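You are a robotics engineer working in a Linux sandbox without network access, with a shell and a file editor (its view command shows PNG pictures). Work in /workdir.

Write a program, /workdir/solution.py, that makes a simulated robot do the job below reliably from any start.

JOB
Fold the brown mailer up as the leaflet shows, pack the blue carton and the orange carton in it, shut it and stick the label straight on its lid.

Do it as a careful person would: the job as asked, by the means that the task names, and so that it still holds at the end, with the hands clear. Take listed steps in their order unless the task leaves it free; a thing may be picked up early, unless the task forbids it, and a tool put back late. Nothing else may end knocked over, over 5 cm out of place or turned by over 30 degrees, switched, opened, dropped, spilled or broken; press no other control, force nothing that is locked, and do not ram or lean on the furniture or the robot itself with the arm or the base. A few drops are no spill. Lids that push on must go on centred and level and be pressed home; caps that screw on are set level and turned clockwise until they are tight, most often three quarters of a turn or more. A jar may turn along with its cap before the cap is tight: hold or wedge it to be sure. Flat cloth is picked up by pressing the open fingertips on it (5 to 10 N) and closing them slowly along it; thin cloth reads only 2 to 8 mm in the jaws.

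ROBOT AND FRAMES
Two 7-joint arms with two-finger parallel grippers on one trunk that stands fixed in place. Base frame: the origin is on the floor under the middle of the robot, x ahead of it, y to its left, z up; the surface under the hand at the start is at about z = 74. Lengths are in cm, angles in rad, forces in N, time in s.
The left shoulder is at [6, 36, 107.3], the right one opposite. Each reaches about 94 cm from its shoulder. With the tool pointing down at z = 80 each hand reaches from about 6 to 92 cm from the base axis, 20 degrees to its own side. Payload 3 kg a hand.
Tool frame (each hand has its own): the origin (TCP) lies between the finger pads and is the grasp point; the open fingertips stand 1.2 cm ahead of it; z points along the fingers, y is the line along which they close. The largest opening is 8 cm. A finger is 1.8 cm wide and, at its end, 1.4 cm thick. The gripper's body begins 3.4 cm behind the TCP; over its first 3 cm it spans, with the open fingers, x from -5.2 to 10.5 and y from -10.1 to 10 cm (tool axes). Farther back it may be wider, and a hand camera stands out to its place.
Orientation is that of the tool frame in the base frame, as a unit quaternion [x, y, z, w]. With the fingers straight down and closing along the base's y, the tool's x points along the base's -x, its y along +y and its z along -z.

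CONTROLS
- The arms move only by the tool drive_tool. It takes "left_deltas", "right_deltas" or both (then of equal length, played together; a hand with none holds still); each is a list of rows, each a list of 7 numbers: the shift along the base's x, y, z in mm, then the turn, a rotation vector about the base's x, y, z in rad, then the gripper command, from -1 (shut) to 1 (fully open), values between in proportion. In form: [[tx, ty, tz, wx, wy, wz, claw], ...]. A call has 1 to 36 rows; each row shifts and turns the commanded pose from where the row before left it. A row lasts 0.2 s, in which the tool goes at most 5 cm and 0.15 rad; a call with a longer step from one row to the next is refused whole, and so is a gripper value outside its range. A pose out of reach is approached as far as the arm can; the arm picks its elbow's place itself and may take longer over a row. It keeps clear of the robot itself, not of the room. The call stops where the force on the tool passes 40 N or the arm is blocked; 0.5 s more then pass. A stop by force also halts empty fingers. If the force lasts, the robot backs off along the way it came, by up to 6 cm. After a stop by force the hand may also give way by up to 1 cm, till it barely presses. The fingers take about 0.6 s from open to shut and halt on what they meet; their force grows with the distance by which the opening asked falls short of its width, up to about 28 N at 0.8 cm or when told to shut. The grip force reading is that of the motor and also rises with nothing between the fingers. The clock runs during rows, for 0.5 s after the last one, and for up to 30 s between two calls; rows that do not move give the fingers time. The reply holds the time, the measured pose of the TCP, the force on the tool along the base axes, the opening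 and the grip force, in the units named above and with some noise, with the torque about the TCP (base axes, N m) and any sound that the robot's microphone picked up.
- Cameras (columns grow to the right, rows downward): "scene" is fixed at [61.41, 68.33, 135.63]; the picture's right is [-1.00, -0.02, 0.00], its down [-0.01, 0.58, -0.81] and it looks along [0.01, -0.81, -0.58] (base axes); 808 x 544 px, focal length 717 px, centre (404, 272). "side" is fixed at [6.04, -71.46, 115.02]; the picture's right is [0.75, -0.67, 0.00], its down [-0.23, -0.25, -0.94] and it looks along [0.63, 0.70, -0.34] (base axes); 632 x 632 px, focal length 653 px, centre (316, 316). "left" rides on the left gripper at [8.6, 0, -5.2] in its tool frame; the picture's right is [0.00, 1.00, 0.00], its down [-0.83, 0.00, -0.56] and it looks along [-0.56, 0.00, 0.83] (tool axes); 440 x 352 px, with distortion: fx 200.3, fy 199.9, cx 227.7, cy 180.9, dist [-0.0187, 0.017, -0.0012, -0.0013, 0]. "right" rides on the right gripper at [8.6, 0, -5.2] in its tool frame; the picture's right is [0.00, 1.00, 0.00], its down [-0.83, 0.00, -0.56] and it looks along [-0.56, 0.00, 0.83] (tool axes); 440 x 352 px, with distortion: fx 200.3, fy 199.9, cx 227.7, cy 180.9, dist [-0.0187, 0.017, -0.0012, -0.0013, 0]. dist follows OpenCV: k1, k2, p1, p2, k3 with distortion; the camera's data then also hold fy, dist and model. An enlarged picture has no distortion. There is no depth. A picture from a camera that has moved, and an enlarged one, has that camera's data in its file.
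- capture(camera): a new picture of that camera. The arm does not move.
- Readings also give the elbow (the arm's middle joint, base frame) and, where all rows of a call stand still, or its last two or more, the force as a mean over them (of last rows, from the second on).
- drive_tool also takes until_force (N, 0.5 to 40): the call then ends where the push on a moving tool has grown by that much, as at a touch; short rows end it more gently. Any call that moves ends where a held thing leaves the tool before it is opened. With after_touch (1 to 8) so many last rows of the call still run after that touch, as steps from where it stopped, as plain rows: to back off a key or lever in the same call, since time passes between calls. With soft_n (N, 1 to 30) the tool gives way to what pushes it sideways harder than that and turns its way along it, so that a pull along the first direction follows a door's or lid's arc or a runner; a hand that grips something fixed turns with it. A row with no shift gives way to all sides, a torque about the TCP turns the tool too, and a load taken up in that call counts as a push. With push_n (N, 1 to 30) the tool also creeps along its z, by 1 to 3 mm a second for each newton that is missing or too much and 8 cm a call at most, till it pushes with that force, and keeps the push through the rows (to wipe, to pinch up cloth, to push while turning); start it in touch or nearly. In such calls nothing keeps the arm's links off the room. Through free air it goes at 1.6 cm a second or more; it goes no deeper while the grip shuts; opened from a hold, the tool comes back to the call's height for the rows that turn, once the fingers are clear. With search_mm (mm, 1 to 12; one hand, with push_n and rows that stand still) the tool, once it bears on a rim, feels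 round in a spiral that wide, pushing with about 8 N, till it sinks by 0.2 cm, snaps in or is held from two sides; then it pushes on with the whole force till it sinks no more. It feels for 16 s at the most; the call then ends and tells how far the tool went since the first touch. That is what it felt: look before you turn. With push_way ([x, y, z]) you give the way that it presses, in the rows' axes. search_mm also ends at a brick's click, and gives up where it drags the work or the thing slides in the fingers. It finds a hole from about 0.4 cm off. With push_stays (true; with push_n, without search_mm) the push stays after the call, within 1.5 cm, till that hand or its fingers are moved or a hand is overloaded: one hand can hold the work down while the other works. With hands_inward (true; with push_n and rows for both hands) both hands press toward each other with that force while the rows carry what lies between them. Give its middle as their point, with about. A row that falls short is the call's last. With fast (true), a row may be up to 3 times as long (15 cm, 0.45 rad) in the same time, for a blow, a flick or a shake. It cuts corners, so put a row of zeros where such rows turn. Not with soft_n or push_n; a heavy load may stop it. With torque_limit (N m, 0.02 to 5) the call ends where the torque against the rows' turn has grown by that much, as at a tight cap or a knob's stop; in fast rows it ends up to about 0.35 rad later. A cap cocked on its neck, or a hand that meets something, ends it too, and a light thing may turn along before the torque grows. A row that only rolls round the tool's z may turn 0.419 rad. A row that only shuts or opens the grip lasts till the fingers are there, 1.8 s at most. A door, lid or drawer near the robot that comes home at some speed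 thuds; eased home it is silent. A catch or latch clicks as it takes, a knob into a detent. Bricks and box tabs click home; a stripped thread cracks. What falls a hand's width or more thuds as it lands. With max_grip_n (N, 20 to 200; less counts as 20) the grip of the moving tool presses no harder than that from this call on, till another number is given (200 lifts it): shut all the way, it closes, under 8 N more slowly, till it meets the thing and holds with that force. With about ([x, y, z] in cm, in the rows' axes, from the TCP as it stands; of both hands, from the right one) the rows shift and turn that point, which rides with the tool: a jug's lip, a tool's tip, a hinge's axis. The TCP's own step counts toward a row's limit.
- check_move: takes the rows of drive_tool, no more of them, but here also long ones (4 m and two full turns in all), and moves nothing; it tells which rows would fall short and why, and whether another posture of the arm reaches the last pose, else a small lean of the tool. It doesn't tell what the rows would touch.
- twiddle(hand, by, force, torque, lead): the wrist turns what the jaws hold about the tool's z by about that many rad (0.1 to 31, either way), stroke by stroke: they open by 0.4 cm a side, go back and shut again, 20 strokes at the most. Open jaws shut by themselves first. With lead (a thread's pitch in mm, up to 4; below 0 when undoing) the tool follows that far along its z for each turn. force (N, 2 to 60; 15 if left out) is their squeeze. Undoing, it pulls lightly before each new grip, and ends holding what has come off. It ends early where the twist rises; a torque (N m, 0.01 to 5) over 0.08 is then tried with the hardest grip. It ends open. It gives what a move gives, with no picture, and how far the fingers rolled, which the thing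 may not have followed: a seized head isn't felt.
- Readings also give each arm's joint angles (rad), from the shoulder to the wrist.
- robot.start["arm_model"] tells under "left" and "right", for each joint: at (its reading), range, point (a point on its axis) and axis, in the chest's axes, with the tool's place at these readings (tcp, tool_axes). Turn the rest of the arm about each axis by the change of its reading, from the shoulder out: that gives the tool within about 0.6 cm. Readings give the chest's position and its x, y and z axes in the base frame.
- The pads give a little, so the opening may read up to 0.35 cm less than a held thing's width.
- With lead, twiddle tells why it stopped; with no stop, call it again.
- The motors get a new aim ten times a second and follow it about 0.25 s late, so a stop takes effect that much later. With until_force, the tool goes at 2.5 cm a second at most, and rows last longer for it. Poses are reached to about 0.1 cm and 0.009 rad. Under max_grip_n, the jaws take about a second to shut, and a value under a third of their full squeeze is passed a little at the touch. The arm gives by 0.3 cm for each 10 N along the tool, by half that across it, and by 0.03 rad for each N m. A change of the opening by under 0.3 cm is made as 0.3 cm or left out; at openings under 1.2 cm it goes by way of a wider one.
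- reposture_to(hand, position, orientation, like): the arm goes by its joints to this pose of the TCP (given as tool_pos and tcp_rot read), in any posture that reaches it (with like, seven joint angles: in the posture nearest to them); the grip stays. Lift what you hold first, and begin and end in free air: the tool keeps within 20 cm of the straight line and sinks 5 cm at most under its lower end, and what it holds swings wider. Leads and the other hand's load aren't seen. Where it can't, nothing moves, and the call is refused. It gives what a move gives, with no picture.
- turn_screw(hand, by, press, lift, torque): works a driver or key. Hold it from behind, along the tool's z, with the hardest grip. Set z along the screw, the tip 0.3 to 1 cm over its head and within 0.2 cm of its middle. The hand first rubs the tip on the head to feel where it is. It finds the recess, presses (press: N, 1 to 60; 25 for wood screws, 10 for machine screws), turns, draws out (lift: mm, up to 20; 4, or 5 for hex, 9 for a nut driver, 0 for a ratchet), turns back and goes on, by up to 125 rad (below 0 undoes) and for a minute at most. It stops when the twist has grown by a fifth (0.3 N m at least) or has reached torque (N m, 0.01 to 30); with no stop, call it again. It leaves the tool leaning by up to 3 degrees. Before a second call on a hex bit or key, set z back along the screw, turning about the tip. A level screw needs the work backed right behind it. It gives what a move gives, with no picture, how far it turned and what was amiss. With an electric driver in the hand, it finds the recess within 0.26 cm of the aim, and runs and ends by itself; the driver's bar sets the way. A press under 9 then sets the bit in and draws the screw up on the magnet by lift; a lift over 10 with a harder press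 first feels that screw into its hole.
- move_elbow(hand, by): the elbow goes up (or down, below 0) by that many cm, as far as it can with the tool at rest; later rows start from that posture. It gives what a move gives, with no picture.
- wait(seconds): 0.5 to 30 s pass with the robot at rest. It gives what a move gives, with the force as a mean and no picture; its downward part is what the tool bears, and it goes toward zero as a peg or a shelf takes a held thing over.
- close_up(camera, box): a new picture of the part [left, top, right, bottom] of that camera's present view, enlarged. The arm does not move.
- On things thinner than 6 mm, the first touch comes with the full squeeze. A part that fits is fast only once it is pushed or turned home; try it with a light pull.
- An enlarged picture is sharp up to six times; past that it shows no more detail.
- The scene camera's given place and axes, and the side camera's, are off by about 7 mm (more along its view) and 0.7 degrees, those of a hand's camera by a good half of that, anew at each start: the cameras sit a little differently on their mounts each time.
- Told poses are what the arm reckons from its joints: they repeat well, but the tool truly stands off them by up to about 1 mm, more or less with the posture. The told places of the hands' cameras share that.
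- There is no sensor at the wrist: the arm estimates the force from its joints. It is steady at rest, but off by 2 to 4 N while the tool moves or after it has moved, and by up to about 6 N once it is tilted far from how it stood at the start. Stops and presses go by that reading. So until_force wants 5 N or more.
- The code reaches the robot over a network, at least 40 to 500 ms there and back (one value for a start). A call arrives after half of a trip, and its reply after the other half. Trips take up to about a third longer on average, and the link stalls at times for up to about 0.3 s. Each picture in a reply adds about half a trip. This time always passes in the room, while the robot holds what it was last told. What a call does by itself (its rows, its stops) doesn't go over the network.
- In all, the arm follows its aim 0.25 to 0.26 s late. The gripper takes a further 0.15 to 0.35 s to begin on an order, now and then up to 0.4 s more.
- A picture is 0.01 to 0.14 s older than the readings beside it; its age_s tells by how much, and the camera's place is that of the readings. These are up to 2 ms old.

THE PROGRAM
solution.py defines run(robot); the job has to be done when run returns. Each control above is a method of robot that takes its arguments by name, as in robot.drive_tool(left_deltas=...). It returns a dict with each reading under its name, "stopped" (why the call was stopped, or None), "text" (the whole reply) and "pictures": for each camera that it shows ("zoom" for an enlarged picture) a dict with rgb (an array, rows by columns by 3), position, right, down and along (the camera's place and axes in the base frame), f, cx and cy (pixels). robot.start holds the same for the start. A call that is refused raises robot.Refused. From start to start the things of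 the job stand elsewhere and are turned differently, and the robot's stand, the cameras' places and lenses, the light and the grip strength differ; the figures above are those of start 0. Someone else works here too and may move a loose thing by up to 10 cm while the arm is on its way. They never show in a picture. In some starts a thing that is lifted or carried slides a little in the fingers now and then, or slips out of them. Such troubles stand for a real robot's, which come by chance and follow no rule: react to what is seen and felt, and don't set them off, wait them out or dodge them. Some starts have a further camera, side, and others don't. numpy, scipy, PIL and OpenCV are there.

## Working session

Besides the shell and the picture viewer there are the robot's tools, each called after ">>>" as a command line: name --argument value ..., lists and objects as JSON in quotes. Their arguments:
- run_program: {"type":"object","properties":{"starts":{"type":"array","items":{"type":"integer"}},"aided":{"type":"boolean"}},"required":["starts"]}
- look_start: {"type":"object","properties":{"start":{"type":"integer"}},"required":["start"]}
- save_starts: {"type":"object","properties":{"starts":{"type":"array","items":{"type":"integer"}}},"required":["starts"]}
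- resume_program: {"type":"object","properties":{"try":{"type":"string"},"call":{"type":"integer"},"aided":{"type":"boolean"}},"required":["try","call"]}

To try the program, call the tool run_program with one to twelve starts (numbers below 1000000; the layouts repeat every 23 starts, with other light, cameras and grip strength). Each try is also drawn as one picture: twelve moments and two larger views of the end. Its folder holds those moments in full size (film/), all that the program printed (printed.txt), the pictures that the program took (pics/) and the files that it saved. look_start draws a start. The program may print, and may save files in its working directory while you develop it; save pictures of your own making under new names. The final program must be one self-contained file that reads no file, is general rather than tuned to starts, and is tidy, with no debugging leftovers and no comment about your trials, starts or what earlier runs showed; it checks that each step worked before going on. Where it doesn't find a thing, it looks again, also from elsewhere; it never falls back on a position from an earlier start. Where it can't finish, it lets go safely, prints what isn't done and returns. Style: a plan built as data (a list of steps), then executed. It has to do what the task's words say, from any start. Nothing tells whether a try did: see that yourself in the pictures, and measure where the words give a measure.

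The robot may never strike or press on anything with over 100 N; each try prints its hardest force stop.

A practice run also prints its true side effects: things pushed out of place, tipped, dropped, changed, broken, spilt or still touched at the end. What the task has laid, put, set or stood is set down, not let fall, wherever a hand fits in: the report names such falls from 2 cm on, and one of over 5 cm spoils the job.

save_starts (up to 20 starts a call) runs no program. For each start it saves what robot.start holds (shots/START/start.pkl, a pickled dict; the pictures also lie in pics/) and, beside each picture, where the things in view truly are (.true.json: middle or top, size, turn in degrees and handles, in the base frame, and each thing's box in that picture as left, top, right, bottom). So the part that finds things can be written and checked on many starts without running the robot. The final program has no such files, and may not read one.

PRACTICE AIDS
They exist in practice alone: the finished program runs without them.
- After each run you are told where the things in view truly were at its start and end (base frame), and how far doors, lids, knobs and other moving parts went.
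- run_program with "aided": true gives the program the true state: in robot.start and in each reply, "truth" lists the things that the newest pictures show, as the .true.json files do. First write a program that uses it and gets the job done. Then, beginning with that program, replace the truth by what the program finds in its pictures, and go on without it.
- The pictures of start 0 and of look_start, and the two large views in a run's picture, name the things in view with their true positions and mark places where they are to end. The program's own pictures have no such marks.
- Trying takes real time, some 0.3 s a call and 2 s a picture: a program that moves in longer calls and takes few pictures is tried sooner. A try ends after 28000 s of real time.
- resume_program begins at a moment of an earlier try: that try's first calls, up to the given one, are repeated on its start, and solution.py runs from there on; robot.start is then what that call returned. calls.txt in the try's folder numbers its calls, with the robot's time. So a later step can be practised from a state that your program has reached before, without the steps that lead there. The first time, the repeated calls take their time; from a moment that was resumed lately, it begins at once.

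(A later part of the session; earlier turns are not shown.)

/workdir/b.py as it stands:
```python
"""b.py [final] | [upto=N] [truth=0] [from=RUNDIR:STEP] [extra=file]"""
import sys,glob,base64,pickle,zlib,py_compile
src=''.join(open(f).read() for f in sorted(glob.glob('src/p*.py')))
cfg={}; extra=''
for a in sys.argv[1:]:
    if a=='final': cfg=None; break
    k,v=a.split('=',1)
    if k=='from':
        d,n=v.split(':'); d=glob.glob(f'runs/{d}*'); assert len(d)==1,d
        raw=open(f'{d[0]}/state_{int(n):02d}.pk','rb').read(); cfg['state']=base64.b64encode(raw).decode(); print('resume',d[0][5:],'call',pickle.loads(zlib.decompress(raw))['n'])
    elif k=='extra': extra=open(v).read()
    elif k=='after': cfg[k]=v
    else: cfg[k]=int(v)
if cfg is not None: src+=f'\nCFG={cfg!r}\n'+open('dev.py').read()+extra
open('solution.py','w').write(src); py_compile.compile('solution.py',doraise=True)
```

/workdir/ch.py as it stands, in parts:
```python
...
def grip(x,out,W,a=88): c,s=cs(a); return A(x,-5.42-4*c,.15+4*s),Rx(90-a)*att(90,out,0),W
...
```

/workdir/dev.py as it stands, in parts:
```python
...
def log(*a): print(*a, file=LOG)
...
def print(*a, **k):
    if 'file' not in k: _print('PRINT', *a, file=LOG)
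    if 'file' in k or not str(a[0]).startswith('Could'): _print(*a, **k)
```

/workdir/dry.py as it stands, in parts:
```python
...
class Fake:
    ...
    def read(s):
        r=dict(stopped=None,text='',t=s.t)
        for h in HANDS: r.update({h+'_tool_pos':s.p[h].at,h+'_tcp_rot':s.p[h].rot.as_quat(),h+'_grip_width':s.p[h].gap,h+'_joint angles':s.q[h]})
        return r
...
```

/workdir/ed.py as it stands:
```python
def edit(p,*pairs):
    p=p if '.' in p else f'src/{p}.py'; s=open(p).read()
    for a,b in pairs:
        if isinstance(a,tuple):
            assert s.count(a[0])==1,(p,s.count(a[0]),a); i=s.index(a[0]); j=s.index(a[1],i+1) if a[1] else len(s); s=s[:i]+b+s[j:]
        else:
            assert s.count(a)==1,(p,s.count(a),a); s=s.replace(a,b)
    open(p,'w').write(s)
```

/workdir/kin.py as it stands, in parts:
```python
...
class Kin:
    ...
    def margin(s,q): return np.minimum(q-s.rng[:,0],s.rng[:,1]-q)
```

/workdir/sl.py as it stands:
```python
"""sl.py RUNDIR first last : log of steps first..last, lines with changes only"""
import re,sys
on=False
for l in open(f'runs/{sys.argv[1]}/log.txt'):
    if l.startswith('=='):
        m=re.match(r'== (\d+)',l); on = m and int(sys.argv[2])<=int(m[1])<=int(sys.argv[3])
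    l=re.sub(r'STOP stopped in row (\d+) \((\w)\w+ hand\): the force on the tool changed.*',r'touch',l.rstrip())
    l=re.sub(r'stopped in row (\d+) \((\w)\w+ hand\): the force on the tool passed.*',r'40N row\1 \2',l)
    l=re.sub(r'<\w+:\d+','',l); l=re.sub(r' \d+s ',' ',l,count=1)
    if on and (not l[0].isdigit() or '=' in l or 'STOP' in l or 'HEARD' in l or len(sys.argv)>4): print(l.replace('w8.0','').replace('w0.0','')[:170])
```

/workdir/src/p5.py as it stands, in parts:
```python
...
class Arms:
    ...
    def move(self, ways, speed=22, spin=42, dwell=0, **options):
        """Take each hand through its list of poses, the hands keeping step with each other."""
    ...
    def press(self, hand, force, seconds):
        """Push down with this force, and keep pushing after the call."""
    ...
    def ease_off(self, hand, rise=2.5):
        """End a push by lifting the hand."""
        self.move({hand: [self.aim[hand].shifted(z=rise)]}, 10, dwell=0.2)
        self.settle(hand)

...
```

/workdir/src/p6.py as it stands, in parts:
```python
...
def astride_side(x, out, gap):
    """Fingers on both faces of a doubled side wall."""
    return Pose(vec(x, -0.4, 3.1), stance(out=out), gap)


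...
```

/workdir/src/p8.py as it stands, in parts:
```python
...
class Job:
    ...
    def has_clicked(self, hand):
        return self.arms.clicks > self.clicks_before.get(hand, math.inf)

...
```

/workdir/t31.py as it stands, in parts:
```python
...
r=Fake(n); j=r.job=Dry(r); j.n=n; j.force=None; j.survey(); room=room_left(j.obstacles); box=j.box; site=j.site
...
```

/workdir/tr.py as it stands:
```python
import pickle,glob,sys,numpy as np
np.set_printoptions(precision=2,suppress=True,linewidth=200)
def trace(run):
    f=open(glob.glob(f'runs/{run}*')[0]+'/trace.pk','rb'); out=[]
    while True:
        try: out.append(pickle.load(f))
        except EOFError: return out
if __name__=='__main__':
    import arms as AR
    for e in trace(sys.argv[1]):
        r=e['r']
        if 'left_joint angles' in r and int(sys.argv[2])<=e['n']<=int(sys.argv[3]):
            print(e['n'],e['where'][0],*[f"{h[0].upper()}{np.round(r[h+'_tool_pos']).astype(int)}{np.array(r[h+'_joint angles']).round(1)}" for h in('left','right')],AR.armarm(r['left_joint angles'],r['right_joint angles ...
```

```bash
cd /workdir && cat > t64.py <<'E'
import glob,numpy as np,sys,re,os
from tr import trace
import kin
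np.set_printoptions(precision=2,suppress=True,linewidth=200)
K=kin.Kin('right')
for pat in sys.argv[1:]:
  for d in sorted(glob.glob(f'runs/{pat}*')):
    if not os.path.exists(d+'/trace.pk'): continue
    for e in trace(d[5:]):
        s=e['r'].get('stopped')
        if s and 'passed' in s and not any(k in e['where'][0] for k in('fold_ears','label')):
            h=re.search(r'\((\w+) hand',s)[1]; q=np.array(e['r'][h+'_joint angles']); m=K.margin(q)
            print(d[5:8],d[-3:],e['n'],'<'.join(x.split(':')[0] for x in e['where'][:3]),h[0],'moving',[k[0] for k in e['kw'] if 'deltas' in k],re.search(r'row \d+',s)[0],f'm={m.min():.2f}@{m.argmin()+1}',re.sub(r'.*passed','',s)[:60])
E
python3 t64.py 077 078 079 080 081 082 083
```

```text
077 188 63 fold_front r moving ['l'] row 6 m=0.93@4  its limit at 40 N (the readings are from after the stop); t
077 191 162 press_side<lock_side<fold_side r moving ['r'] row 9 m=0.91@4  its limit at 40 N (the readings are from after the stop); t
077 195 74 fold_front r moving ['l'] row 15 m=0.96@2  its limit at 40 N (the readings are from after the stop); t
077 195 201 fold_side l moving ['l'] row 15 m=1.07@2  its limit at 40 N (the readings are from after the stop); t
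077 195 219 fold_side l moving ['l'] row 11 m=1.09@2  its limit at 44 N (the readings are from after the stop); t
078 197 49 slide l moving ['l'] row 4 m=0.90@2  its limit at 40 N (the readings are from after the stop); t
078 197 78 slide l moving ['l'] row 4 m=0.66@4  its limit at 40 N (the readings are from after the stop); t
078 199 49 slide l moving ['l'] row 4 m=0.82@2  its limit at 40 N (the readings are from after the stop); t
078 200 78 slide r moving ['r'] row 4 m=0.99@2  its limit at 40 N (the readings are from after the stop); t
078 203 109 fold_back r moving ['r'] row 35 m=0.69@4  its limit at 40 N (the readings are from after the stop); t
078 205 25 slide r moving ['l', 'r'] row 36 m=0.53@4  its limit at 40 N (the readings are from after the stop); t
078 205 43 slide r moving ['l', 'r'] row 27 m=0.50@4  its limit at 40 N (the readings are from after the stop); t
078 205 134 fold_back r moving ['r'] row 35 m=1.03@2  its limit at 40 N (the readings are from after the stop); t
078 206 23 slide r moving ['r'] row 4 m=0.93@4  its limit at 40 N (the readings are from after the stop); t
078 214 23 slide r moving ['r'] row 4 m=0.91@4  its limit at 40 N (the readings are from after the stop); t
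078 217 37 slide l moving ['l', 'r'] row 14 m=0.54@4  its limit at 40 N (the readings are from after the stop); t
078 217 99 fold_back r moving ['r'] row 35 m=0.91@2  its limit at 40 N (the readings are from after the stop); t
078 218 49 slide r moving ['r'] row 4 m=0.41@4  its limit at 40 N (the readings are from after the stop); t
078 218 53 slide l moving ['l', 'r'] row 19 m=0.63@4  its limit at 40 N (the readings are from after the stop); tTraceback (most recent call last):
  File "/workdir/t64.py", line 11, in <module>
    if s and 'passed' in s and not any(k in e['where'][0] for k in('fold_ears','label')):
                                   ~~~^^^^^^^^^^^^^^^^^^^^^^^^^^^^^^^^^^^^^^^^^^^^^^^^^^
  File "/workdir/t64.py", line 11, in <genexpr>
    if s and 'passed' in s and not any(k in e['where'][0] for k in('fold_ears','label')):
                                            ~~~~~~~~~~^^^
IndexError: list index out of range
```

```bash
cd /workdir && sed -i "s/if s and 'passed'/if s and e['where'] and 'passed'/" t64.py && python3 t64.py 080 081 082 083 | cut -c1-90; python3 tr.py 082_start224 80 92;  python3 sl.py 082_start227 20 20 all | cut -c1-170; python3 tr.py 082_start227 360 374
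```

```text
082 222 109 fold_back r moving ['r'] row 11 m=0.78@4  its limit at 40 N (the readings are 
082 222 200 fold_side l moving ['l'] row 11 m=0.98@4  its limit at 48 N (the readings are 
082 222 218 fold_side l moving ['l'] row 10 m=0.97@4  its limit at 45 N (the readings are 
082 225 231 fold_side l moving ['l'] row 10 m=0.90@4  its limit at 47 N (the readings are 
082 226 234 press_side<lock_side<fold_side r moving ['r'] row 5 m=0.73@4  its limit at 40 
082 228 141 press_side<lock_side<fold_side l moving ['l'] row 3 m=1.07@4  its limit at 45 
082 228 161 fold_side l moving ['l'] row 10 m=1.03@4  its limit at 45 N (the readings are 
082 228 179 fold_side l moving ['l'] row 11 m=1.05@4  its limit at 43 N (the readings are 
082 230 46 slide r moving ['r'] row 12 m=0.57@2  its limit at 40 N (the readings are from 
082 230 55 slide r moving ['r'] row 11 m=0.60@2  its limit at 40 N (the readings are from 
082 230 78 slide r moving ['r'] row 6 m=0.46@4  its limit at 40 N (the readings are from a
083 249 76 fold_front r moving ['l'] row 15 m=0.75@4  its limit at 40 N (the readings are 
80 slide:1389 L[49 24 75][ 0.5  0.4 -0.2  2.5  0.3  0.2  0. ] R[59 -9 75][ 0.5  0.7  0.   2.  -0.   0.5  0.5] (13.7, 'bulge', 'bulge')
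81 slide:1391 L[49 24 75][ 0.5  0.4 -0.2  2.5  0.3  0.2  0. ] R[59 -9 75][ 0.5  0.7  0.   2.  -0.   0.5  0.5] (13.7, 'bulge', 'bulge')
82 slide:1394 L[49 22 75][ 0.5  0.5 -0.2  2.5  0.3  0.2  0.1] R[ 63 -10  75][ 0.4  0.7  0.   1.9 -0.   0.5  0.4] (13.5, 'bulge', 'bulge')
83 go_home:1125 L[63 30 94][ 0.3  0.3 -0.2  2.1  0.6  0.8 -1.9] R[ 63 -18  94][-0.2  0.3  0.4  2.1  0.3  0.7 -1.6] (34.5, 'bulge', 'bulge')
86 fold_front:1402 L[57  7 81][ 0.5  0.7  0.   1.7  0.2  1.2 -2.8] R[38  4 82][ 0.7  0.4  0.2  2.4 -1.3  0.4  2.1] (10.9, 'bulge', 'fore')
88 land:1156 L[57  7 76][ 0.4  0.8  0.   1.7  0.2  1.1 -2.8] R[38  4 82][ 0.7  0.4  0.2  2.4 -1.3  0.4  2.1] (9.9, 'bulge', 'fore')
89 land:1157 L[57  7 76][ 0.4  0.8  0.   1.7  0.2  1.1 -2.8] R[38  4 82][ 0.7  0.4  0.2  2.4 -1.3  0.4  2.1] (9.9, 'bulge', 'fore')
90 land:1158 L[57  7 76][ 0.4  0.8  0.   1.7  0.2  1.1 -2.8] R[38  4 82][ 0.7  0.4  0.2  2.4 -1.3  0.4  2.1] (9.8, 'bulge', 'fore')
91 fold_front:1405 L[57  7 76][ 0.4  0.8  0.   1.7  0.2  1.1 -2.8] R[44  3 72][ 1.3  0.8 -0.5  2.2 -0.8 -0.   1.9] (10.4, 'bulge', 'fore')
92 fold_front:1407 L[57  7 76][ 0.4  0.8  0.   1.7  0.2  1.1 -2.8] R[52  3 78][ 1.5  0.8 -0.8  2.2 -0.6 -0.   1.7] (5.1, 'bulge', 'wrist')
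== 20 stick the label on (call 366)
367 see_label:1626 L[0,-2,2]
369 take_label:1642 L[1,-1,2]w2.7
370 take_label:1642 L[0,0,2]w2.7
371 take_label:1642 L[-1,-1,3]w1.3 Lb=(60.5,31.4,8.6,-106)
372 take_label:1642 L[-1,0,4] Lb=(60.4,31.4,8.6,-106)
373 take_label:1644 L[2,0,1] Lb=(56.0,32.7,14.9,-106,t60)
374 see_label:1626 L[-1,-1,1] Lb=(58.4,34.0,17.9,-106,t77)
376 stick_label:1655 L[0,0,3] R[1,0,1] Lb=(58.7,-8.1,14.6,-90,t54)
377 confirm:1243 Lb=(58.7,-8.1,14.6,-90,t55)
379 stick_label:1658 L[0,-1,2] Lb=(58.6,-8.1,9.5,-90,t56)
380 stick_label:1659 L[0,0,4] l=90 tf=89 M=(57.2,-5.0,0.1,-91) B=(57.8,-0.7,1.4,88) O=(57.6,-7.6,1.4,89) Lb=(57.8,-8.1,6.5,-90,t1)
381 stick_label:1661 R[1,0,2] M=(57.2,-5.0,0.2,-91)
382 stick_label:1662 R[0,0,10] l=91 tf=88 M=(57.2,-5.0,0.1,-91) Lb=(57.8,-8.1,6.4,-90,t2)
383 stick_label:1664 L[1,-1,2]w1.4 R[1,0,10] B=(57.8,-0.7,1.4,87) O=(57.5,-7.6,1.4,89) Lb=(57.8,-8.1,6.4,-91,t3)
384 stick_label:1665 L[0,0,2]w1.4 R[1,0,10] Lb=(57.2,-8.1,5.4,-91,t3)
385 stick_label:1666 L[0,-3,3] R[1,-1,10] l=92
386 stick_label:1669 R[0,0,10]
387 stick_label:1669 R[1,1,7]
388 stick_label:1669 R[1,-1,5]
389 stick_label:1669 R[1,-1,6]
390 stick_label:1669 R[0,0,13]
391 stick_label:1669 R[1,-1,12]
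392 go_home:1125 L[0,-1,0]w7.9 R[2,-1,0]
393 go_home:1133 L[-1,-1,1]w7.9
LOOK err [ 0.12 -0.    0.47] Rw=89(-20)
END 905.0
PRINT END
360 shut_lid:1611 L[55 -6 82][ 0.9  0.6 -0.1  1.9 -0.1  0.4 -0.7] R[ 65 -11  78][-0.1  1.   0.2  1.5  0.9  1.3  0.7] (12.7, 'wrist', 'wrist')
361 shut_lid:1612 L[54 -6 81][ 0.7  0.6 -0.   1.9  0.   0.6 -0.8] R[ 65 -11  78][-0.1  1.   0.2  1.5  0.9  1.3  0.7] (12.0, 'wrist', 'wrist')
362 shut_lid:1613 L[54 -6 86][ 0.7  0.5  0.   1.9 -0.   0.7 -0.8] R[ 68 -21  84][-0.2  1.   0.2  1.4  0.9  1.5  0.7] (20.7, 'wrist', 'wrist')
363 shut_lid:1615 L[54 -6 81][ 0.7  0.7 -0.   1.9  0.   0.6 -0.9] R[ 68 -21  84][-0.2  1.   0.2  1.4  0.9  1.5  0.7] (19.6, 'wrist', 'wrist')
364 go_home:1125 L[63 19 94][ 0.2  0.3 -0.   2.1  0.5  0.8 -1.7] R[ 63 -29  94][-0.3  0.3  0.4  2.1  0.4  0.8 -1.8] (34.3, 'bulge', 'bulge')
367 see_label:1626 L[58 34 95][ 0.2  0.  -0.1  2.5  0.2  0.4 -2. ] R[ 63 -29  94][-0.3  0.3  0.4  2.1  0.3  0.8 -1.8] (45.0, 'bulge', 'bulge')
369 take_label:1642 L[54 34 82][ 1.1  0.5 -0.9  2.5  2.2  0.4 -3.6] R[ 63 -29  94][-0.3  0.3  0.4  2.1  0.4  0.8 -1.8] (41.5, 'fore', 'bulge')
370 take_label:1642 L[57 32 82][ 1.2  0.6 -0.9  2.4  2.1  0.5 -3.5] R[ 63 -29  94][-0.3  0.3  0.4  2.1  0.4  0.8 -1.8] (37.1, 'fore', 'bulge')
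371 take_label:1642 L[58 32 84][ 1.2  0.6 -1.   2.4  2.1  0.4 -3.4] R[ 63 -29  94][-0.3  0.3  0.4  2.1  0.4  0.8 -1.8] (38.4, 'fore', 'bulge')
372 take_label:1642 L[58 32 84][ 1.2  0.6 -1.   2.4  2.1  0.4 -3.4] R[ 63 -29  94][-0.3  0.3  0.4  2.1  0.4  0.8 -1.8] (38.3, 'fore', 'bulge')
373 take_label:1644 L[54 33 92][ 1.3  0.1 -1.1  2.5  1.8  0.1 -3.3] R[ 63 -29  94][-0.3  0.3  0.4  2.1  0.4  0.8 -1.8] (44.4, 'bulge', 'bulge')
374 see_label:1626 L[58 34 95][ 1.6  0.3 -1.5  2.4  0.7  0.5 -2.3] R[ 63 -29  94][-0.3  0.3  0.4  2.1  0.4  0.8 -1.8] (42.1, 'bulge', 'bulge')
```

```bash
cd /workdir && python3 b.py upto=12 scene=0 && echo built
```

```text
built
```

>>> run_program --starts '[271,272,274,276]' --aided true

```text
start 271: the program ran to its end; ended at 467 s after 197 calls; force stops 0; side effects: none; picture: runs/084_start271/film.png
truly, at the start (base frame, cm): brown mailer middle [67.5, 5.0, 74.1], turned 158.0 degrees; blue carton middle [67.7, -26.9, 75.1], turned -151.0 degrees; brown mailer inside top [67.4, 4.6, 74.3], turned 158.0 degrees; orange carton middle [82.9, -19.1, 75.1], turned -167.0 degrees; label middle [87.8, 42.0, 81.5], turned -114.0 degrees; brown mailer tuck flap middle [58.7, -16.8, 74.1], turned to -0.0 degrees (shut 90.0, open 0.0); brown mailer lid middle [61.5, -9.8, 74.1], turned to -0.0 degrees (shut 90.0, open 0.0); brown mailer right inner wall middle [51.4, 11.5, 74.1], turned to -0.0 degrees (shut 90.0, open 0.0); brown mailer right wall top middle [54.1, 10.4, 74.1], turned to -0.0 degrees (shut 90.0, open 0.0); brown mailer right front ear middle [60.5, 16.4, 74.1], turned to -0.0 degrees (shut 90.0, open 0.0); brown mailer left lid wing middle [70.4, -13.5, 74.1], turned to 0.0 degrees (shut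 90.0, open 0.0); brown mailer right lid wing middle [52.6, -6.3, 74.1], turned to 0.0 degrees (shut 90.0, open 0.0); brown mailer right outer wall middle [56.9, 9.3, 74.1], turned to -0.0 degrees (shut 90.0, open 0.0); brown mailer back wall middle [64.5, -2.5, 74.1], turned to -0.0 degrees (shut 90.0, open 0.0); brown mailer left back ear middle [74.6, -6.4, 74.1], turned to 0.0 degrees (shut 90.0, open 0.0); brown mailer right back ear middle [54.5, 1.7, 74.1], turned to 0.0 degrees (shut 90.0, open 0.0)
truly, at the end (base frame, cm): brown mailer middle [60.4, 8.7, 74.1], turned -90.0 degrees; blue carton middle [67.7, -26.9, 75.1], turned -151.0 degrees; brown mailer inside top [60.8, 8.7, 74.3], turned -90.0 degrees; orange carton middle [80.0, -23.8, 75.1], turned 90.0 degrees; label middle [87.8, 42.0, 81.5], turned -114.0 degrees; brown mailer right lid wing middle [66.6, -1.0, 84.7], turned to -1.6 degrees (shut 90.0, open 0.0); brown mailer left lid wing middle [66.6, 18.3, 84.8], turned to 1.3 degrees (shut 90.0, open 0.0); brown mailer right wall top middle [60.3, 0.2, 79.5], turned to 88.8 degrees (shut 90.0, open 0.0); brown mailer left wall top middle [60.5, 17.2, 79.5], turned to 89.4 degrees (shut 90.0, open 0.0); brown mailer right outer wall middle [60.3, -0.1, 76.8], turned to 89.5 degrees (shut 90.0, open 0.0); brown mailer right back ear middle [63.4, 0.2, 76.7], turned to 89.5 degrees (shut 90.0, open 0.0); brown mailer left outer wall middle [60.5, 17.6, 76.8], turned to 89.5 degrees (shut 90.0, open 0.0); brown mailer right inner wall middle [60.3, 0.6, 76.9], turned to 90.4 degrees (shut 90.0, open 0.0); brown mailer left back ear middle [63.5, 17.2, 76.7], turned to 89.5 degrees (shut 90.0, open 0.0); brown mailer left inner wall middle [60.5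, 16.9, 76.9], turned to 89.8 degrees (shut 90.0, open 0.0); brown mailer right front ear middle [57.2, 0.2, 76.7], turned to 89.5 degrees (shut 90.0, open 0.0)
truly, parts that move: brown mailer tuck flap turns from 90 (shut) to 0 (open) degrees: -0 at the start, -0 to 0.1 on the way, 0.1 at the end; brown mailer lid turns from 90 (shut) to 0 (open) degrees: -0 at the start, -19.7 to 10.1 on the way, -7 at the end; brown mailer right inner wall turns from 90 (shut) to 0 (open) degrees: -0 at the start, -0.1 to 98 on the way, 90.4 at the end; brown mailer right wall top turns from 90 (shut) to 0 (open) degrees: -0 at the start, -0.4 to 99.3 on the way, 88.8 at the end; brown mailer right front ear turns from 90 (shut) to 0 (open) degrees: -0 at the start, -28.1 to 147.3 on the way, 89.5 at the end; brown mailer left lid wing turns from 90 (shut) to 0 (open) degrees: 0 at the start, 0 to 7.3 on the way, 1.3 at the end; brown mailer right lid wing turns from 90 (shut) to 0 (open) degrees: 0 at the start, -10.7 to 24.4 on the way, -1.6 at the end; brown mailer right outer wall turns from 90 (shut) to 0 (open) degrees: -0 at the start, -0.8 to 90.5 on the way, 89.5 at the end
END

start 272: the program ran to its end; ended at 500 s after 222 calls; force stops 0; side effects: none; picture: runs/084_start272/film.png
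truly, at the start (base frame, cm): brown mailer middle [58.1, -18.9, 74.1], turned -23.0 degrees; blue carton middle [52.2, -37.7, 75.1], turned 80.0 degrees; brown mailer inside top [58.2, -18.5, 74.3], turned -23.0 degrees; orange carton middle [76.6, -37.8, 75.1], turned 46.0 degrees; label middle [49.9, 9.9, 81.5], turned -65.0 degrees; label feeder middle [54.0, 11.8, 77.7], turned -65.0 degrees; brown mailer left lid wing middle [55.4, -0.4, 74.1], turned to 0.0 degrees (shut 90.0, open 0.0); brown mailer left back ear middle [51.1, -7.4, 74.1], turned to 0.0 degrees (shut 90.0, open 0.0); brown mailer left inner wall middle [42.0, -12.2, 74.1], turned to 0.0 degrees (shut 90.0, open 0.0); brown mailer lid middle [64.2, -4.2, 74.1], turned to -0.0 degrees (shut 90.0, open 0.0); brown mailer left wall top middle [44.7, -13.3, 74.1], turned to 0.0 degrees (shut 90.0, open 0.0); brown mailer left front ear middle [45.0, -22.0, 74.1], turned to -0.0 degrees (shut 90.0, open 0.0); brown mailer tuck flap middle [67.1, 2.8, 74.1], turned to -0.0 degrees (shut 90.0, open 0.0); brown mailer left outer wall middle [47.4, -14.4, 74.1], turned to -0.0 degrees (shut 90.0, open 0.0); brown mailer front wall middle [55.0, -26.3, 74.1], turned to 0.0 degrees (shut 90.0, open 0.0); brown mailer back wall middle [61.2, -11.4, 74.1], turned to -0.0 degrees (shut 90.0, open 0.0)
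truly, at the end (base frame, cm): brown mailer middle [58.1, -24.0, 74.1], turned -88.0 degrees; blue carton middle [71.1, -47.0, 75.1], turned 90.0 degrees; brown mailer inside top [58.5, -24.0, 74.3], turned -88.0 degrees; orange carton middle [81.5, -46.9, 75.1], turned 90.0 degrees; label middle [49.9, 9.9, 81.5], turned -65.0 degrees; brown mailer right lid wing middle [64.8, -33.4, 84.7], turned to -1.7 degrees (shut 90.0, open 0.0); brown mailer left lid wing middle [63.9, -14.2, 84.8], turned to 1.2 degrees (shut 90.0, open 0.0); brown mailer right wall top middle [58.5, -32.5, 79.5], turned to 90.3 degrees (shut 90.0, open 0.0); label feeder middle [54.0, 11.8, 77.7], turned -65.0 degrees; brown mailer left wall top middle [57.8, -15.5, 79.5], turned to 88.6 degrees (shut 90.0, open 0.0); brown mailer right outer wall middle [58.5, -32.9, 76.8], turned to 89.5 degrees (shut 90.0, open 0.0); brown mailer right back ear middle [61.6, -32.4, 76.7], turned to 89.5 degrees (shut 90.0, open 0.0); brown mailer right inner wall middle [58.5, -32.2, 76.8], turned to 88.9 degrees (shut 90.0, open 0.0); brown mailer left back ear middle [60.9, -15.4, 76.7], turned to 89.5 degrees (shut 90.0, open 0.0); brown mailer right front ear middle [55.4, -32.7, 76.7], turned to 89.5 degrees (shut 90.0, open 0.0); brown mailer left outer wall middle [57.8, -15.2, 76.8], turned to 89.5 degrees (shut 90.0, open 0.0)
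truly, parts that move: brown mailer left lid wing turns from 90 (shut) to 0 (open) degrees: 0 at the start, 0 to 7.8 on the way, 1.2 at the end; brown mailer left back ear turns from 90 (shut) to 0 (open) degrees: 0 at the start, -41.8 to 151.2 on the way, 89.5 at the end; brown mailer left inner wall turns from 90 (shut) to 0 (open) degrees: 0 at the start, -0.1 to 106.9 on the way, 90.6 at the end; brown mailer lid turns from 90 (shut) to 0 (open) degrees: -0 at the start, -19.9 to 11.2 on the way, -7.1 at the end; brown mailer left wall top turns from 90 (shut) to 0 (open) degrees: 0 at the start, -0.5 to 98.9 on the way, 88.6 at the end; brown mailer left front ear turns from 90 (shut) to 0 (open) degrees: -0 at the start, -29 to 148.4 on the way, 89.5 at the end; brown mailer tuck flap turns from 90 (shut) to 0 (open) degrees: -0 at the start, -0 to -0 on the way, 0 at the end; brown mailer left outer wall turns from 90 (shut) to 0 (open) degrees: -0 at the start, -0 to 90.1 on the way, 89.5 at the end
END

start 274: the program ran to its end; ended at 430 s after 192 calls; force stops 0; side effects: none; picture: runs/084_start274/film.png
truly, at the start (base frame, cm): brown mailer middle [63.8, -27.7, 74.1], turned -18.0 degrees; blue carton middle [66.2, -44.7, 75.1], turned 90.0 degrees; brown mailer inside top [63.9, -27.3, 74.3], turned -18.0 degrees; orange carton middle [78.2, -45.1, 75.1], turned -164.0 degrees; label middle [71.6, 23.8, 81.5], turned -76.0 degrees; brown mailer left front ear middle [51.0, -31.8, 74.1], turned to -0.0 degrees (shut 90.0, open 0.0); brown mailer front wall middle [61.3, -35.3, 74.1], turned to 0.0 degrees (shut 90.0, open 0.0); brown mailer left outer wall middle [52.9, -24.1, 74.1], turned to -0.0 degrees (shut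 90.0, open 0.0); brown mailer left wall top middle [50.0, -23.2, 74.1], turned to -0.0 degrees (shut 90.0, open 0.0); brown mailer left inner wall middle [47.2, -22.2, 74.1], turned to -0.0 degrees (shut 90.0, open 0.0); brown mailer right front ear middle [71.6, -38.6, 74.1], turned to -0.0 degrees (shut 90.0, open 0.0); brown mailer left back ear middle [55.9, -16.8, 74.1], turned to 0.0 degrees (shut 90.0, open 0.0); brown mailer left lid wing middle [59.6, -9.4, 74.1], turned to 0.0 degrees (shut 90.0, open 0.0); brown mailer back wall middle [66.3, -20.0, 74.1], turned to -0.0 degrees (shut 90.0, open 0.0); brown mailer right outer wall middle [74.7, -31.3, 74.1], turned to -0.0 degrees (shut 90.0, open 0.0); brown mailer right wall top middle [77.5, -32.2, 74.1], turned to 0.0 degrees (shut 90.0, open 0.0)
truly, at the end (base frame, cm): brown mailer middle [59.0, -8.1, 74.1], turned -90.0 degrees; blue carton middle [66.2, -44.7, 75.1], turned 90.0 degrees; brown mailer inside top [59.4, -8.1, 74.3], turned -90.0 degrees; orange carton middle [78.2, -45.1, 75.1], turned -164.0 degrees; label middle [71.6, 23.8, 81.5], turned -76.0 degrees; brown mailer right lid wing middle [65.1, -17.7, 84.7], turned to -1.7 degrees (shut 90.0, open 0.0); brown mailer left lid wing middle [65.1, 1.5, 84.8], turned to 1.3 degrees (shut 90.0, open 0.0); brown mailer right wall top middle [58.9, -16.6, 79.5], turned to 81.1 degrees (shut 90.0, open 0.0); brown mailer left wall top middle [59.0, 0.5, 79.5], turned to 84.6 degrees (shut 90.0, open 0.0); brown mailer right back ear middle [62.0, -16.6, 76.7], turned to 89.5 degrees (shut 90.0, open 0.0); brown mailer right outer wall middle [58.9, -16.9, 76.8], turned to 89.5 degrees (shut 90.0, open 0.0); label feeder middle [76.1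, 24.8, 77.7], turned -76.0 degrees; brown mailer right inner wall middle [58.9, -16.2, 77.0], turned to 98.1 degrees (shut 90.0, open 0.0); brown mailer left outer wall middle [59.0, 0.8, 76.8], turned to 89.5 degrees (shut 90.0, open 0.0); brown mailer left back ear middle [62.1, 0.4, 76.7], turned to 89.5 degrees (shut 90.0, open 0.0); brown mailer right front ear middle [55.8, -16.6, 76.7], turned to 89.5 degrees (shut 90.0, open 0.0)
truly, parts that move: brown mailer left front ear turns from 90 (shut) to 0 (open) degrees: -0 at the start, -27.9 to 146.3 on the way, 89.5 at the end; brown mailer front wall turns from 90 (shut) to 0 (open) degrees: 0 at the start, -0.1 to 146.8 on the way, 88.9 at the end; brown mailer left outer wall turns from 90 (shut) to 0 (open) degrees: -0 at the start, -0 to 90.1 on the way, 89.5 at the end; brown mailer left wall top turns from 90 (shut) to 0 (open) degrees: -0 at the start, -0.5 to 98.3 on the way, 84.6 at the end; brown mailer left inner wall turns from 90 (shut) to 0 (open) degrees: -0 at the start, -0 to 99 on the way, 94.6 at the end; brown mailer right front ear turns from 90 (shut) to 0 (open) degrees: -0 at the start, -27.9 to 146.9 on the way, 89.5 at the end; brown mailer left back ear turns from 90 (shut) to 0 (open) degrees: 0 at the start, -27.8 to 151.9 on the way, 89.5 at the end; brown mailer left lid wing turns from 90 (shut) to 0 (open) degrees: 0 at the start, 0 to 9.6 on the way, 1.3 at the end
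END

start 276: the program ran to its end; ended at 470 s after 222 calls; force stops 0; side effects: none; picture: runs/084_start276/film.png
truly, at the start (base frame, cm): brown mailer middle [59.4, -3.4, 74.1], turned -157.0 degrees; blue carton middle [61.6, -42.1, 75.1], turned 76.0 degrees; brown mailer inside top [59.6, -3.8, 74.3], turned -157.0 degrees; orange carton middle [51.9, -35.4, 75.1], turned 75.0 degrees; label middle [69.2, 24.1, 81.5], turned -77.0 degrees; brown mailer right lid wing middle [56.7, -21.9, 74.1], turned to 0.0 degrees (shut 90.0, open 0.0); brown mailer right back ear middle [52.5, -14.9, 74.1], turned to 0.0 degrees (shut 90.0, open 0.0); brown mailer right inner wall middle [43.3, -10.1, 74.1], turned to -0.0 degrees (shut 90.0, open 0.0); brown mailer right wall top middle [46.0, -9.0, 74.1], turned to -0.0 degrees (shut 90.0, open 0.0); brown mailer right outer wall middle [48.8, -7.8, 74.1], turned to -0.0 degrees (shut 90.0, open 0.0); brown mailer lid middle [65.6, -18.1, 74.1], turned to -0.0 degrees (shut 90.0, open 0.0); brown mailer tuck flap middle [68.5, -25.0, 74.1], turned to -0.0 degrees (shut 90.0, open 0.0); brown mailer back wall middle [62.5, -10.8, 74.1], turned to -0.0 degrees (shut 90.0, open 0.0); label feeder middle [73.6, 25.2, 77.7], turned -77.0 degrees; brown mailer left front ear middle [66.3, 8.1, 74.1], turned to -0.0 degrees (shut 90.0, open 0.0); brown mailer left wall top middle [72.8, 2.2, 74.1], turned to 0.0 degrees (shut 90.0, open 0.0)
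truly, at the end (base frame, cm): brown mailer middle [58.7, -8.2, 74.1], turned -90.0 degrees; blue carton middle [61.6, -42.1, 75.1], turned 76.0 degrees; brown mailer inside top [59.1, -8.2, 74.3], turned -90.0 degrees; orange carton middle [50.9, -35.2, 75.1], turned 180.0 degrees; label middle [69.2, 24.1, 81.5], turned -77.0 degrees; brown mailer right lid wing middle [65.0, -17.9, 84.7], turned to -1.7 degrees (shut 90.0, open 0.0); brown mailer left lid wing middle [64.9, 1.4, 84.8], turned to 1.2 degrees (shut 90.0, open 0.0); brown mailer right wall top middle [58.7, -16.8, 79.5], turned to 89.3 degrees (shut 90.0, open 0.0); brown mailer left wall top middle [58.7, 0.3, 79.5], turned to 88.8 degrees (shut 90.0, open 0.0); label feeder middle [73.6, 25.2, 77.7], turned -77.0 degrees; brown mailer right back ear middle [61.8, -16.8, 76.7], turned to 89.5 degrees (shut 90.0, open 0.0); brown mailer right outer wall middle [58.7, -17.1, 76.8], turned to 89.5 degrees (shut 90.0, open 0.0); brown mailer left back ear middle [61.8, 0.3, 76.7], turned to 89.5 degrees (shut 90.0, open 0.0); brown mailer left outer wall middle [58.7, 0.6, 76.8], turned to 89.5 degrees (shut 90.0, open 0.0); brown mailer right inner wall middle [58.7, -16.4, 76.9], turned to 90.0 degrees (shut 90.0, open 0.0); brown mailer left inner wall middle [58.7, -0.1, 76.9], turned to 90.4 degrees (shut 90.0, open 0.0)
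truly, parts that move: brown mailer right lid wing turns from 90 (shut) to 0 (open) degrees: 0 at the start, -11.2 to 24.2 on the way, -1.7 at the end; brown mailer right back ear turns from 90 (shut) to 0 (open) degrees: 0 at the start, -42.9 to 149.7 on the way, 89.5 at the end; brown mailer right inner wall turns from 90 (shut) to 0 (open) degrees: -0 at the start, -0.2 to 97.6 on the way, 90 at the end; brown mailer right wall top turns from 90 (shut) to 0 (open) degrees: -0 at the start, -0.4 to 98.7 on the way, 89.3 at the end; brown mailer right outer wall turns from 90 (shut) to 0 (open) degrees: -0 at the start, -0.1 to 90.1 on the way, 89.5 at the end; brown mailer lid turns from 90 (shut) to 0 (open) degrees: -0 at the start, -20.5 to 10.9 on the way, -7.4 at the end; brown mailer tuck flap turns from 90 (shut) to 0 (open) degrees: -0 at the start, -0 to -0 on the way, -0 at the end; brown mailer back wall turns from 90 (shut) to 0 (open) degrees: -0 at the start, -0.1 to 152 on the way, 88 at the end
END
```

```bash
cd /workdir && for s in 271 272 274 276; do echo "## $s"; python3 sl.py 084_start$s 8 9 all | grep -E "be=|bw=|LOOK" | sed 's/fold_ears//; s/nudge_lid:[0-9]*</N/' | cut -c1-120; python3 tr.py 084_start$s 0 400 | grep -E "fold_ears" | sed -n '4p;5p' | sed 's/L\[.*R\[/R[/' | cut -c1-90; done; python3 sl.py 084_start274 10 11 all | cut -c1-130
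```

```text
## 271
109 nudge_lid:1523 L[-5,0,15] R[0,0,1] bw=74 l=0 Rw=8 M=(60.1,8.7,0.1,-92)
113 :1477 L[-3,0,17] R[-1,-1,0] bw=77 Rbe=149
115 :1479 L[-2,1,16] R[0,0,0] Rbe=87
LOOK err [ 0.04  0.04 -0.04] Rfe=86(-7) Rbe=87(-9)
133 :1477 L[-1,0,1] R[-5,-3,16] bw=78 Lbe=149
135 :1479 L[1,1,2] R[-5,-3,16] Lbe=87
LOOK err [ 0.04  0.08 -0.24] Lfe=86(-5) Lbe=87(-6) Rbe=87(-9)
112 fold_ears:1476 R[64 -2 78][ 0.3  0.8  0.2  1.8  0.9  0.3 -1.7] (16.8, 'bulge', 'bulge'
113 fold_ears:1477 R[62  7 78][ 1.2  0.9 -0.5  1.7  0.9  0.3 -0.1] (6.5, 'bulge', 'bulge')
## 272
134 nudge_lid:1523 L[-4,2,15] R[-1,0,0] bw=74 l=0 Rw=9
138 :1477 L[-4,3,15] R[0,0,0] bw=79 Rbe=151 M=(56.9,-24.1,0.2,-90)
140 :1479 L[-4,4,17] R[0,1,-1] Rbe=89
LOOK err [-0.05  0.   -0.24] Rfe=92 Rbe=89(-7)
157 :1477 L[0,0,3] R[-4,1,16] Lbe=150
158 :1477 L[0,0,3] R[-4,1,16] Lbe=151
159 :1479 L[0,2,1] R[-4,1,15] Lbe=88
163 :1483 L[1,0,2] R[-4,1,16] Lfe=86 Rbe=88
LOOK err [-0.04  0.12  0.43] Lfe=86(-5) Lbe=88(-4) Rbe=88(-11)
137 fold_ears:1476 R[ 61 -34  78][-0.1  0.6  0.1  2.1  1.   0.6 -2.3] (23.2, 'bulge', 'bul
138 fold_ears:1477 R[ 59 -26  78][ 0.2  0.5  0.2  2.3  1.3  0.  -1.2] (5.3, 'bulge', 'bulg
## 274
104 nudge_lid:1523 L[-4,3,15] R[-2,1,0] bw=73 l=0 Rw=9
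108 :1477 L[-5,4,17] R[-1,0,1] bw=77 Rbe=151 M=(58.4,-8.0,0.1,-90)
110 :1479 L[-5,4,16] R[0,1,1] Rbe=88 M=(58.4,-8.0,0.2,-90)
LOOK err [ 0.14  0.   -0.45] Rfe=86 Rbe=88(-7)
127 :1477 L[0,1,1] R[-6,2,17] Lbe=152
129 :1479 L[0,0,0] R[-3,3,15] Lbe=89
LOOK err [0.15 0.17 0.27] Lfe=85 Lbe=89 Rbe=88(-10)
107 fold_ears:1476 R[ 63 -18  78][ 0.1  0.6  0.2  2.1  1.1  0.5 -2.1] (17.6, 'bulge', 'bul
108 fold_ears:1477 R[ 60 -10  78][ 0.8  0.7 -0.2  2.1  1.1  0.1 -0.6] (0.9, 'bulge', 'bulg
## 276
134 nudge_lid:1523 L[-5,1,15] R[0,1,1] bw=73 l=0 Rw=8
138 :1477 L[-5,1,15] R[-1,2,2] bw=78 Rbe=150 Ro=0
140 :1479 L[-5,1,17] R[-2,2,0] Rbe=87
LOOK err [-0.02 -0.05  0.39] Rfe=84 Rbe=87
157 :1477 L[-1,0,-1] R[-5,1,16] bw=79 Lbe=150
159 :1479 L[1,-1,-1] R[-5,1,16] Lbe=88
LOOK err [ 0.06 -0.01 -0.03] Lfe=88 Lbe=88
137 fold_ears:1476 R[ 63 -19  78][ 0.1  0.6  0.1  2.   1.1  0.5 -2.1] (16.0, 'bulge', 'bul
138 fold_ears:1477 R[ 60 -10  78][ 0.8  0.7 -0.2  2.1  1.1  0.1 -0.6] (0.7, 'bulge', 'bulg
== 10 fold and lock the left side (call 138)
139 take_wall:1169 R[-1,1,1]w6.0 fw=81
141 take_wall:1171 R[0,2,0]w2.0
142 take_wall:1172 R[-1,2,0]w0.3 fw=88 M=(58.9,-8.1,0.2,-90)
143 nudge_lid:1522 L[0,2,-1]
144 nudge_lid:1523 L[6,4,1] fw=89 bw=92 l=6 Lw=10 Rw=2 M=(58.6,-7.9,0.3,-89,t1)
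145 nudge_lid:1524 L[-1,2,1] fw=88 bw=87 l=1 Lw=1 Rw=7 M=(58.9,-8.0,0.2,-90)
146 hook_flap:1538 L[0,3,1]w4.5 bw=85 M=(58.9,-8.1,0.2,-90)
147 hook_flap:1539 L[0,2,0]w4.5 R[0,2,1]w0.3 fw=82 bw=84 Rfe=85 Ro=4 Rt=2 M=(58.9,-8.5,4.4,-90,t15)
148 hook_flap:1540 L[-1,2,0]w4.5 Lo=2 M=(58.9,-8.5,4.4,-90,t16)
149 hook_flap:1542 L[-1,4,1]w3.5 R[1,1,2]w0.3 fw=87 Lo=47 Lt=8 Li=6 Ro=1 Rt=1 M=(59.0,-8.1,0.2,-90,t1)
150 hook_flap:1544 L[0,0,4]w2.1 fw=88 Lfe=89 Lo=89 Lt=91 Li=9 M=(58.9,-8.0,0.2,-90)
151 hook_flap:1545 L[0,1,0]w2.1 Lfe=85 Lo=49 Lt=48 Li=2
152 fold_side:1512 L[-1,2,2]w4.6 Lfe=88 Lo=80 Lt=68 Li=4
153 fold_side:1514 L[-2,-2,3]w2.9 bw=86 Lfe=89 Lbe=90 Lo=89 Lt=98 Li=51
154 press_side:1565 L[-1,-6,7]w2.4 Lbe=89 Li=62 M=(58.9,-7.9,0.2,-90)
155 press_side:1567 L[-1,-4,7]w0.9 bw=87 Lfe=90 Lbe=90 Lo=90 Lt=81 Li=99 HEARD click, click
156 press_side:1569 L[0,-1,1]w0.9 M=(58.9,-8.0,0.2,-90)
157 press_side:1570 L[-2,2,25]w0.9 bw=88 Lt=85 Li=96
158 press_side:1571 L[1,1,14]w0.9
159 lock_side:1558 L[0,1,1]w7.0 Lfe=89 Lbe=89 Lt=84 Li=95
160 lock_side:1559 L[0,0,1]w7.0
161 leave_wall:1178 R[1,2,1]w2.0 M=(58.9,-8.0,0.1,-90)
162 leave_wall:1179 R[-1,1,0]w2.0
163 go_home:1128 L[0,1,0] R[-2,1,-1] Ri=1
LOOK err [0.2  0.17 0.04] bw=88 Lfe=89 Lo=90 Lt=84(+6) Li=95(-5) Rfe=85(-8) Rbe=88(-10)
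== 11 fold and lock the right side (call 165)
166 take_wall:1169 L[0,3,1]w6.0
168 take_wall:1171 L[-1,2,1]w2.0
169 take_wall:1172 L[-1,2,1]w0.3 M=(59.0,-8.0,0.2,-90)
170 nudge_lid:1522 R[0,2,1]
171 nudge_lid:1523 R[-4,2,0] fw=87 bw=83 l=-20 Lo=89 Rw=-10 M=(59.3,-7.9,0.2,-89,t1)
172 nudge_lid:1524 R[0,2,1] fw=88 bw=88 l=-7 Lo=90 Rw=-2 M=(59.0,-8.0,0.2,-90)
173 hook_flap:1538 R[-1,2,1]w4.5
174 hook_flap:1539 L[0,3,0]w0.3 R[-1,2,0]w4.5 Ro=0 M=(59.0,-7.8,2.3,-90,t14)
175 hook_flap:1540 R[-1,2,0]w4.5 Ro=1
176 hook_flap:1542 L[1,3,0]w0.3 R[0,1,-1]w3.5 fw=89 Ro=50 Rt=7 Ri=6 M=(59.0,-8.0,0.2,-90)
177 hook_flap:1544 R[1,2,3]w2.1 fw=88 Rfe=90 Rbe=90 Ro=90 Rt=86 Ri=9
178 hook_flap:1545 R[0,2,0]w2.1 Lt=85 Rfe=86 Rt=46 Ri=1
179 fold_side:1512 R[0,1,1]w4.6 fw=89 Rfe=89 Rbe=89 Ro=82 Rt=64 Ri=4 M=(59.0,-8.1,0.2,-90)
180 fold_side:1514 R[0,0,6]w2.7 Rfe=90 Rbe=90 Ro=90 Rt=99 Ri=47 M=(58.9,-8.0,0.1,-90)
181 press_side:1565 R[0,1,6]w2.2 fw=88 Ri=59
182 press_side:1567 R[1,-1,7]w0.9 fw=89 Lbe=90 Rt=81 Ri=100 M=(59.0,-8.0,0.2,-90) HEARD click, click
183 press_side:1569 R[0,0,0]w0.9
184 press_side:1570 R[-11,-4,28]w0.9 fw=88
185 press_side:1571 R[-2,-1,12]w0.9
186 lock_side:1558 R[0,2,0]w7.0 fw=89 Ri=98 M=(59.0,-8.1,0.2,-90)
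187 lock_side:1559 R[-1,1,-1]w7.0
188 leave_wall:1178 L[0,3,1]w2.0 Lfe=90 M=(59.0,-8.1,0.1,-90)
189 leave_wall:1179 L[1,2,0]w2.0
190 go_home:1128 L[-1,1,0] R[-2,1,0]
LOOK err [ 0.09  0.05 -0.36] l=-7 Rfe=90 Ro=90 Rt=81(+9) Ri=98(-8) Rw=-2
END 429.5
PRINT END
```

```bash
cd /workdir && cat > t65.py <<'E'
import glob,re,sys,os,numpy as np
from tr import trace
for pat in sys.argv[1:]:
  for d in sorted(glob.glob(f'runs/{pat}*')):
    T={e['n']:e for e in trace(d[5:])}; S={}; rows=[]
    L=open(d+'/log.txt').read().split('\n')
    for i,l in enumerate(L):
        m=re.match(r'(\d+) \d+s (\S+)',l)
        if not m: continue
        before=dict(S); S.update({k:int(v) for k,v in re.findall(r'(\w+)=(-?\d+)(?= |$)',l)}); e=T.get(int(m[1]))
        if e and m[2].startswith('press_side') and 'push_n' in e['kw']:
            h='left' if 'left_deltas' in e['kw'] else 'right'; H=h[0].upper(); r=e['r']; p=T[e['n']-1]['r']
            rows.append(f"{H} t {before.get(H+'t')}>{S.get(H+'t')} fw{S['fw']} bw{S['bw']} F{np.round(r[h+'_ft_force']).astype(int).tolist()} z{r[h+'_tool_pos'][2]-74:.2f} g{r[h+'_grasp_force']:.0f} w{r[h+'_grip_width']:.2f}")
    if rows: print(d[5:8],d[-3:],' | '.join(rows[:2]))
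E
python3 t65.py 082 083 084
```

```text
082 219 L t 81>91 fw88 bw88 F[-7, 8, 27] z2.12 g9 w0.94 | R t 81>90 fw88 bw88 F[-8, -1, 32] z2.22 g10 w0.94
082 220 L t 80>88 fw88 bw88 F[-7, 7, 29] z2.18 g14 w0.92 | R t 82>90 fw88 bw88 F[-6, -2, 25] z2.20 g14 w0.94
082 221 L t 82>89 fw88 bw88 F[-6, 5, 28] z2.21 g13 w0.94 | R t 82>90 fw88 bw88 F[-4, -3, 28] z2.21 g12 w0.94
082 223 L t 81>90 fw88 bw88 F[-8, 8, 28] z2.22 g8 w0.96 | R t 81>90 fw88 bw88 F[-7, -2, 28] z2.18 g7 w0.96
082 224 L t 81>90 fw88 bw88 F[-7, 6, 29] z2.20 g10 w0.95 | R t 82>90 fw88 bw88 F[-5, -5, 28] z2.14 g10 w0.95
082 226 L t 81>89 fw88 bw88 F[-7, 5, 28] z2.15 g9 w0.94 | R t 5>5 fw88 bw88 F[1, 0, -1] z1.55 g0 w0.74
082 227 L t 80>84 fw88 bw88 F[-3, 4, 28] z2.28 g16 w0.91 | R t 84>89 fw89 bw88 F[-1, -2, 22] z2.23 g16 w0.95
082 229 L t 82>90 fw88 bw88 F[-7, 6, 29] z2.15 g12 w0.94 | R t 80>92 fw88 bw88 F[-7, -10, 29] z2.17 g11 w0.94
082 230 L t 80>90 fw88 bw88 F[-7, 6, 28] z2.18 g8 w0.95 | R t 81>90 fw88 bw88 F[-8, -4, 27] z2.15 g7 w0.95
083 248 L t 82>90 fw88 bw88 F[-6, 6, 28] z2.20 g10 w0.93 | R t 81>90 fw88 bw88 F[-8, -6, 29] z2.17 g10 w0.93
083 249 L t 84>89 fw88 bw88 F[-5, 6, 29] z2.13 g13 w0.92 | R t 81>88 fw88 bw88 F[-2, -4, 27] z2.22 g13 w0.92
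084 271 L t 82>90 fw88 bw88 F[-5, 2, 27] z2.13 g11 w0.94 | R t 83>89 fw88 bw88 F[-7, -7, 28] z2.18 g11 w0.94
084 272 L t 73>90 fw88 bw88 F[-4, 4, 28] z2.17 g7 w0.93 | R t 81>90 fw88 bw88 F[-5, -2, 27] z2.15 g7 w0.96
084 274 L t 81>85 fw88 bw88 F[-2, 2, 25] z2.54 g17 w0.95 | R t 81>81 fw88 bw88 F[-11, -4, 28] z3.43 g23 w0.92
084 276 L t 82>89 fw88 bw88 F[-5, 6, 28] z2.12 g12 w0.93 | R t 83>90 fw88 bw88 F[-6, -1, 30] z2.16 g12 w0.93
```

```bash
cd /workdir && python3 - <<'E'
from ed import edit
edit('p8',('''        self.move(hand, [astride_side(8.5, 0, 0.7)], speed=3, spin=20, dwell=0.4)
        self.arms.press(hand, 28, 2.4)
        self.arms.ease_off(hand, 0.7)
''','''        for gap in (0.7, 1.4):
            self.move(hand, [astride_side(8.5, 0, gap)], speed=3, spin=20, dwell=0.4)
            self.arms.press(hand, 28, 2.4)
            self.arms.ease_off(hand, 0.7)
            if not self.has_clicked(hand):
                break
'''),('then press it down with the palm."""','then press it down with the palm, at last with a loose grip."""'))
E
python3 b.py scene=0 && echo built
```

```text
built
```

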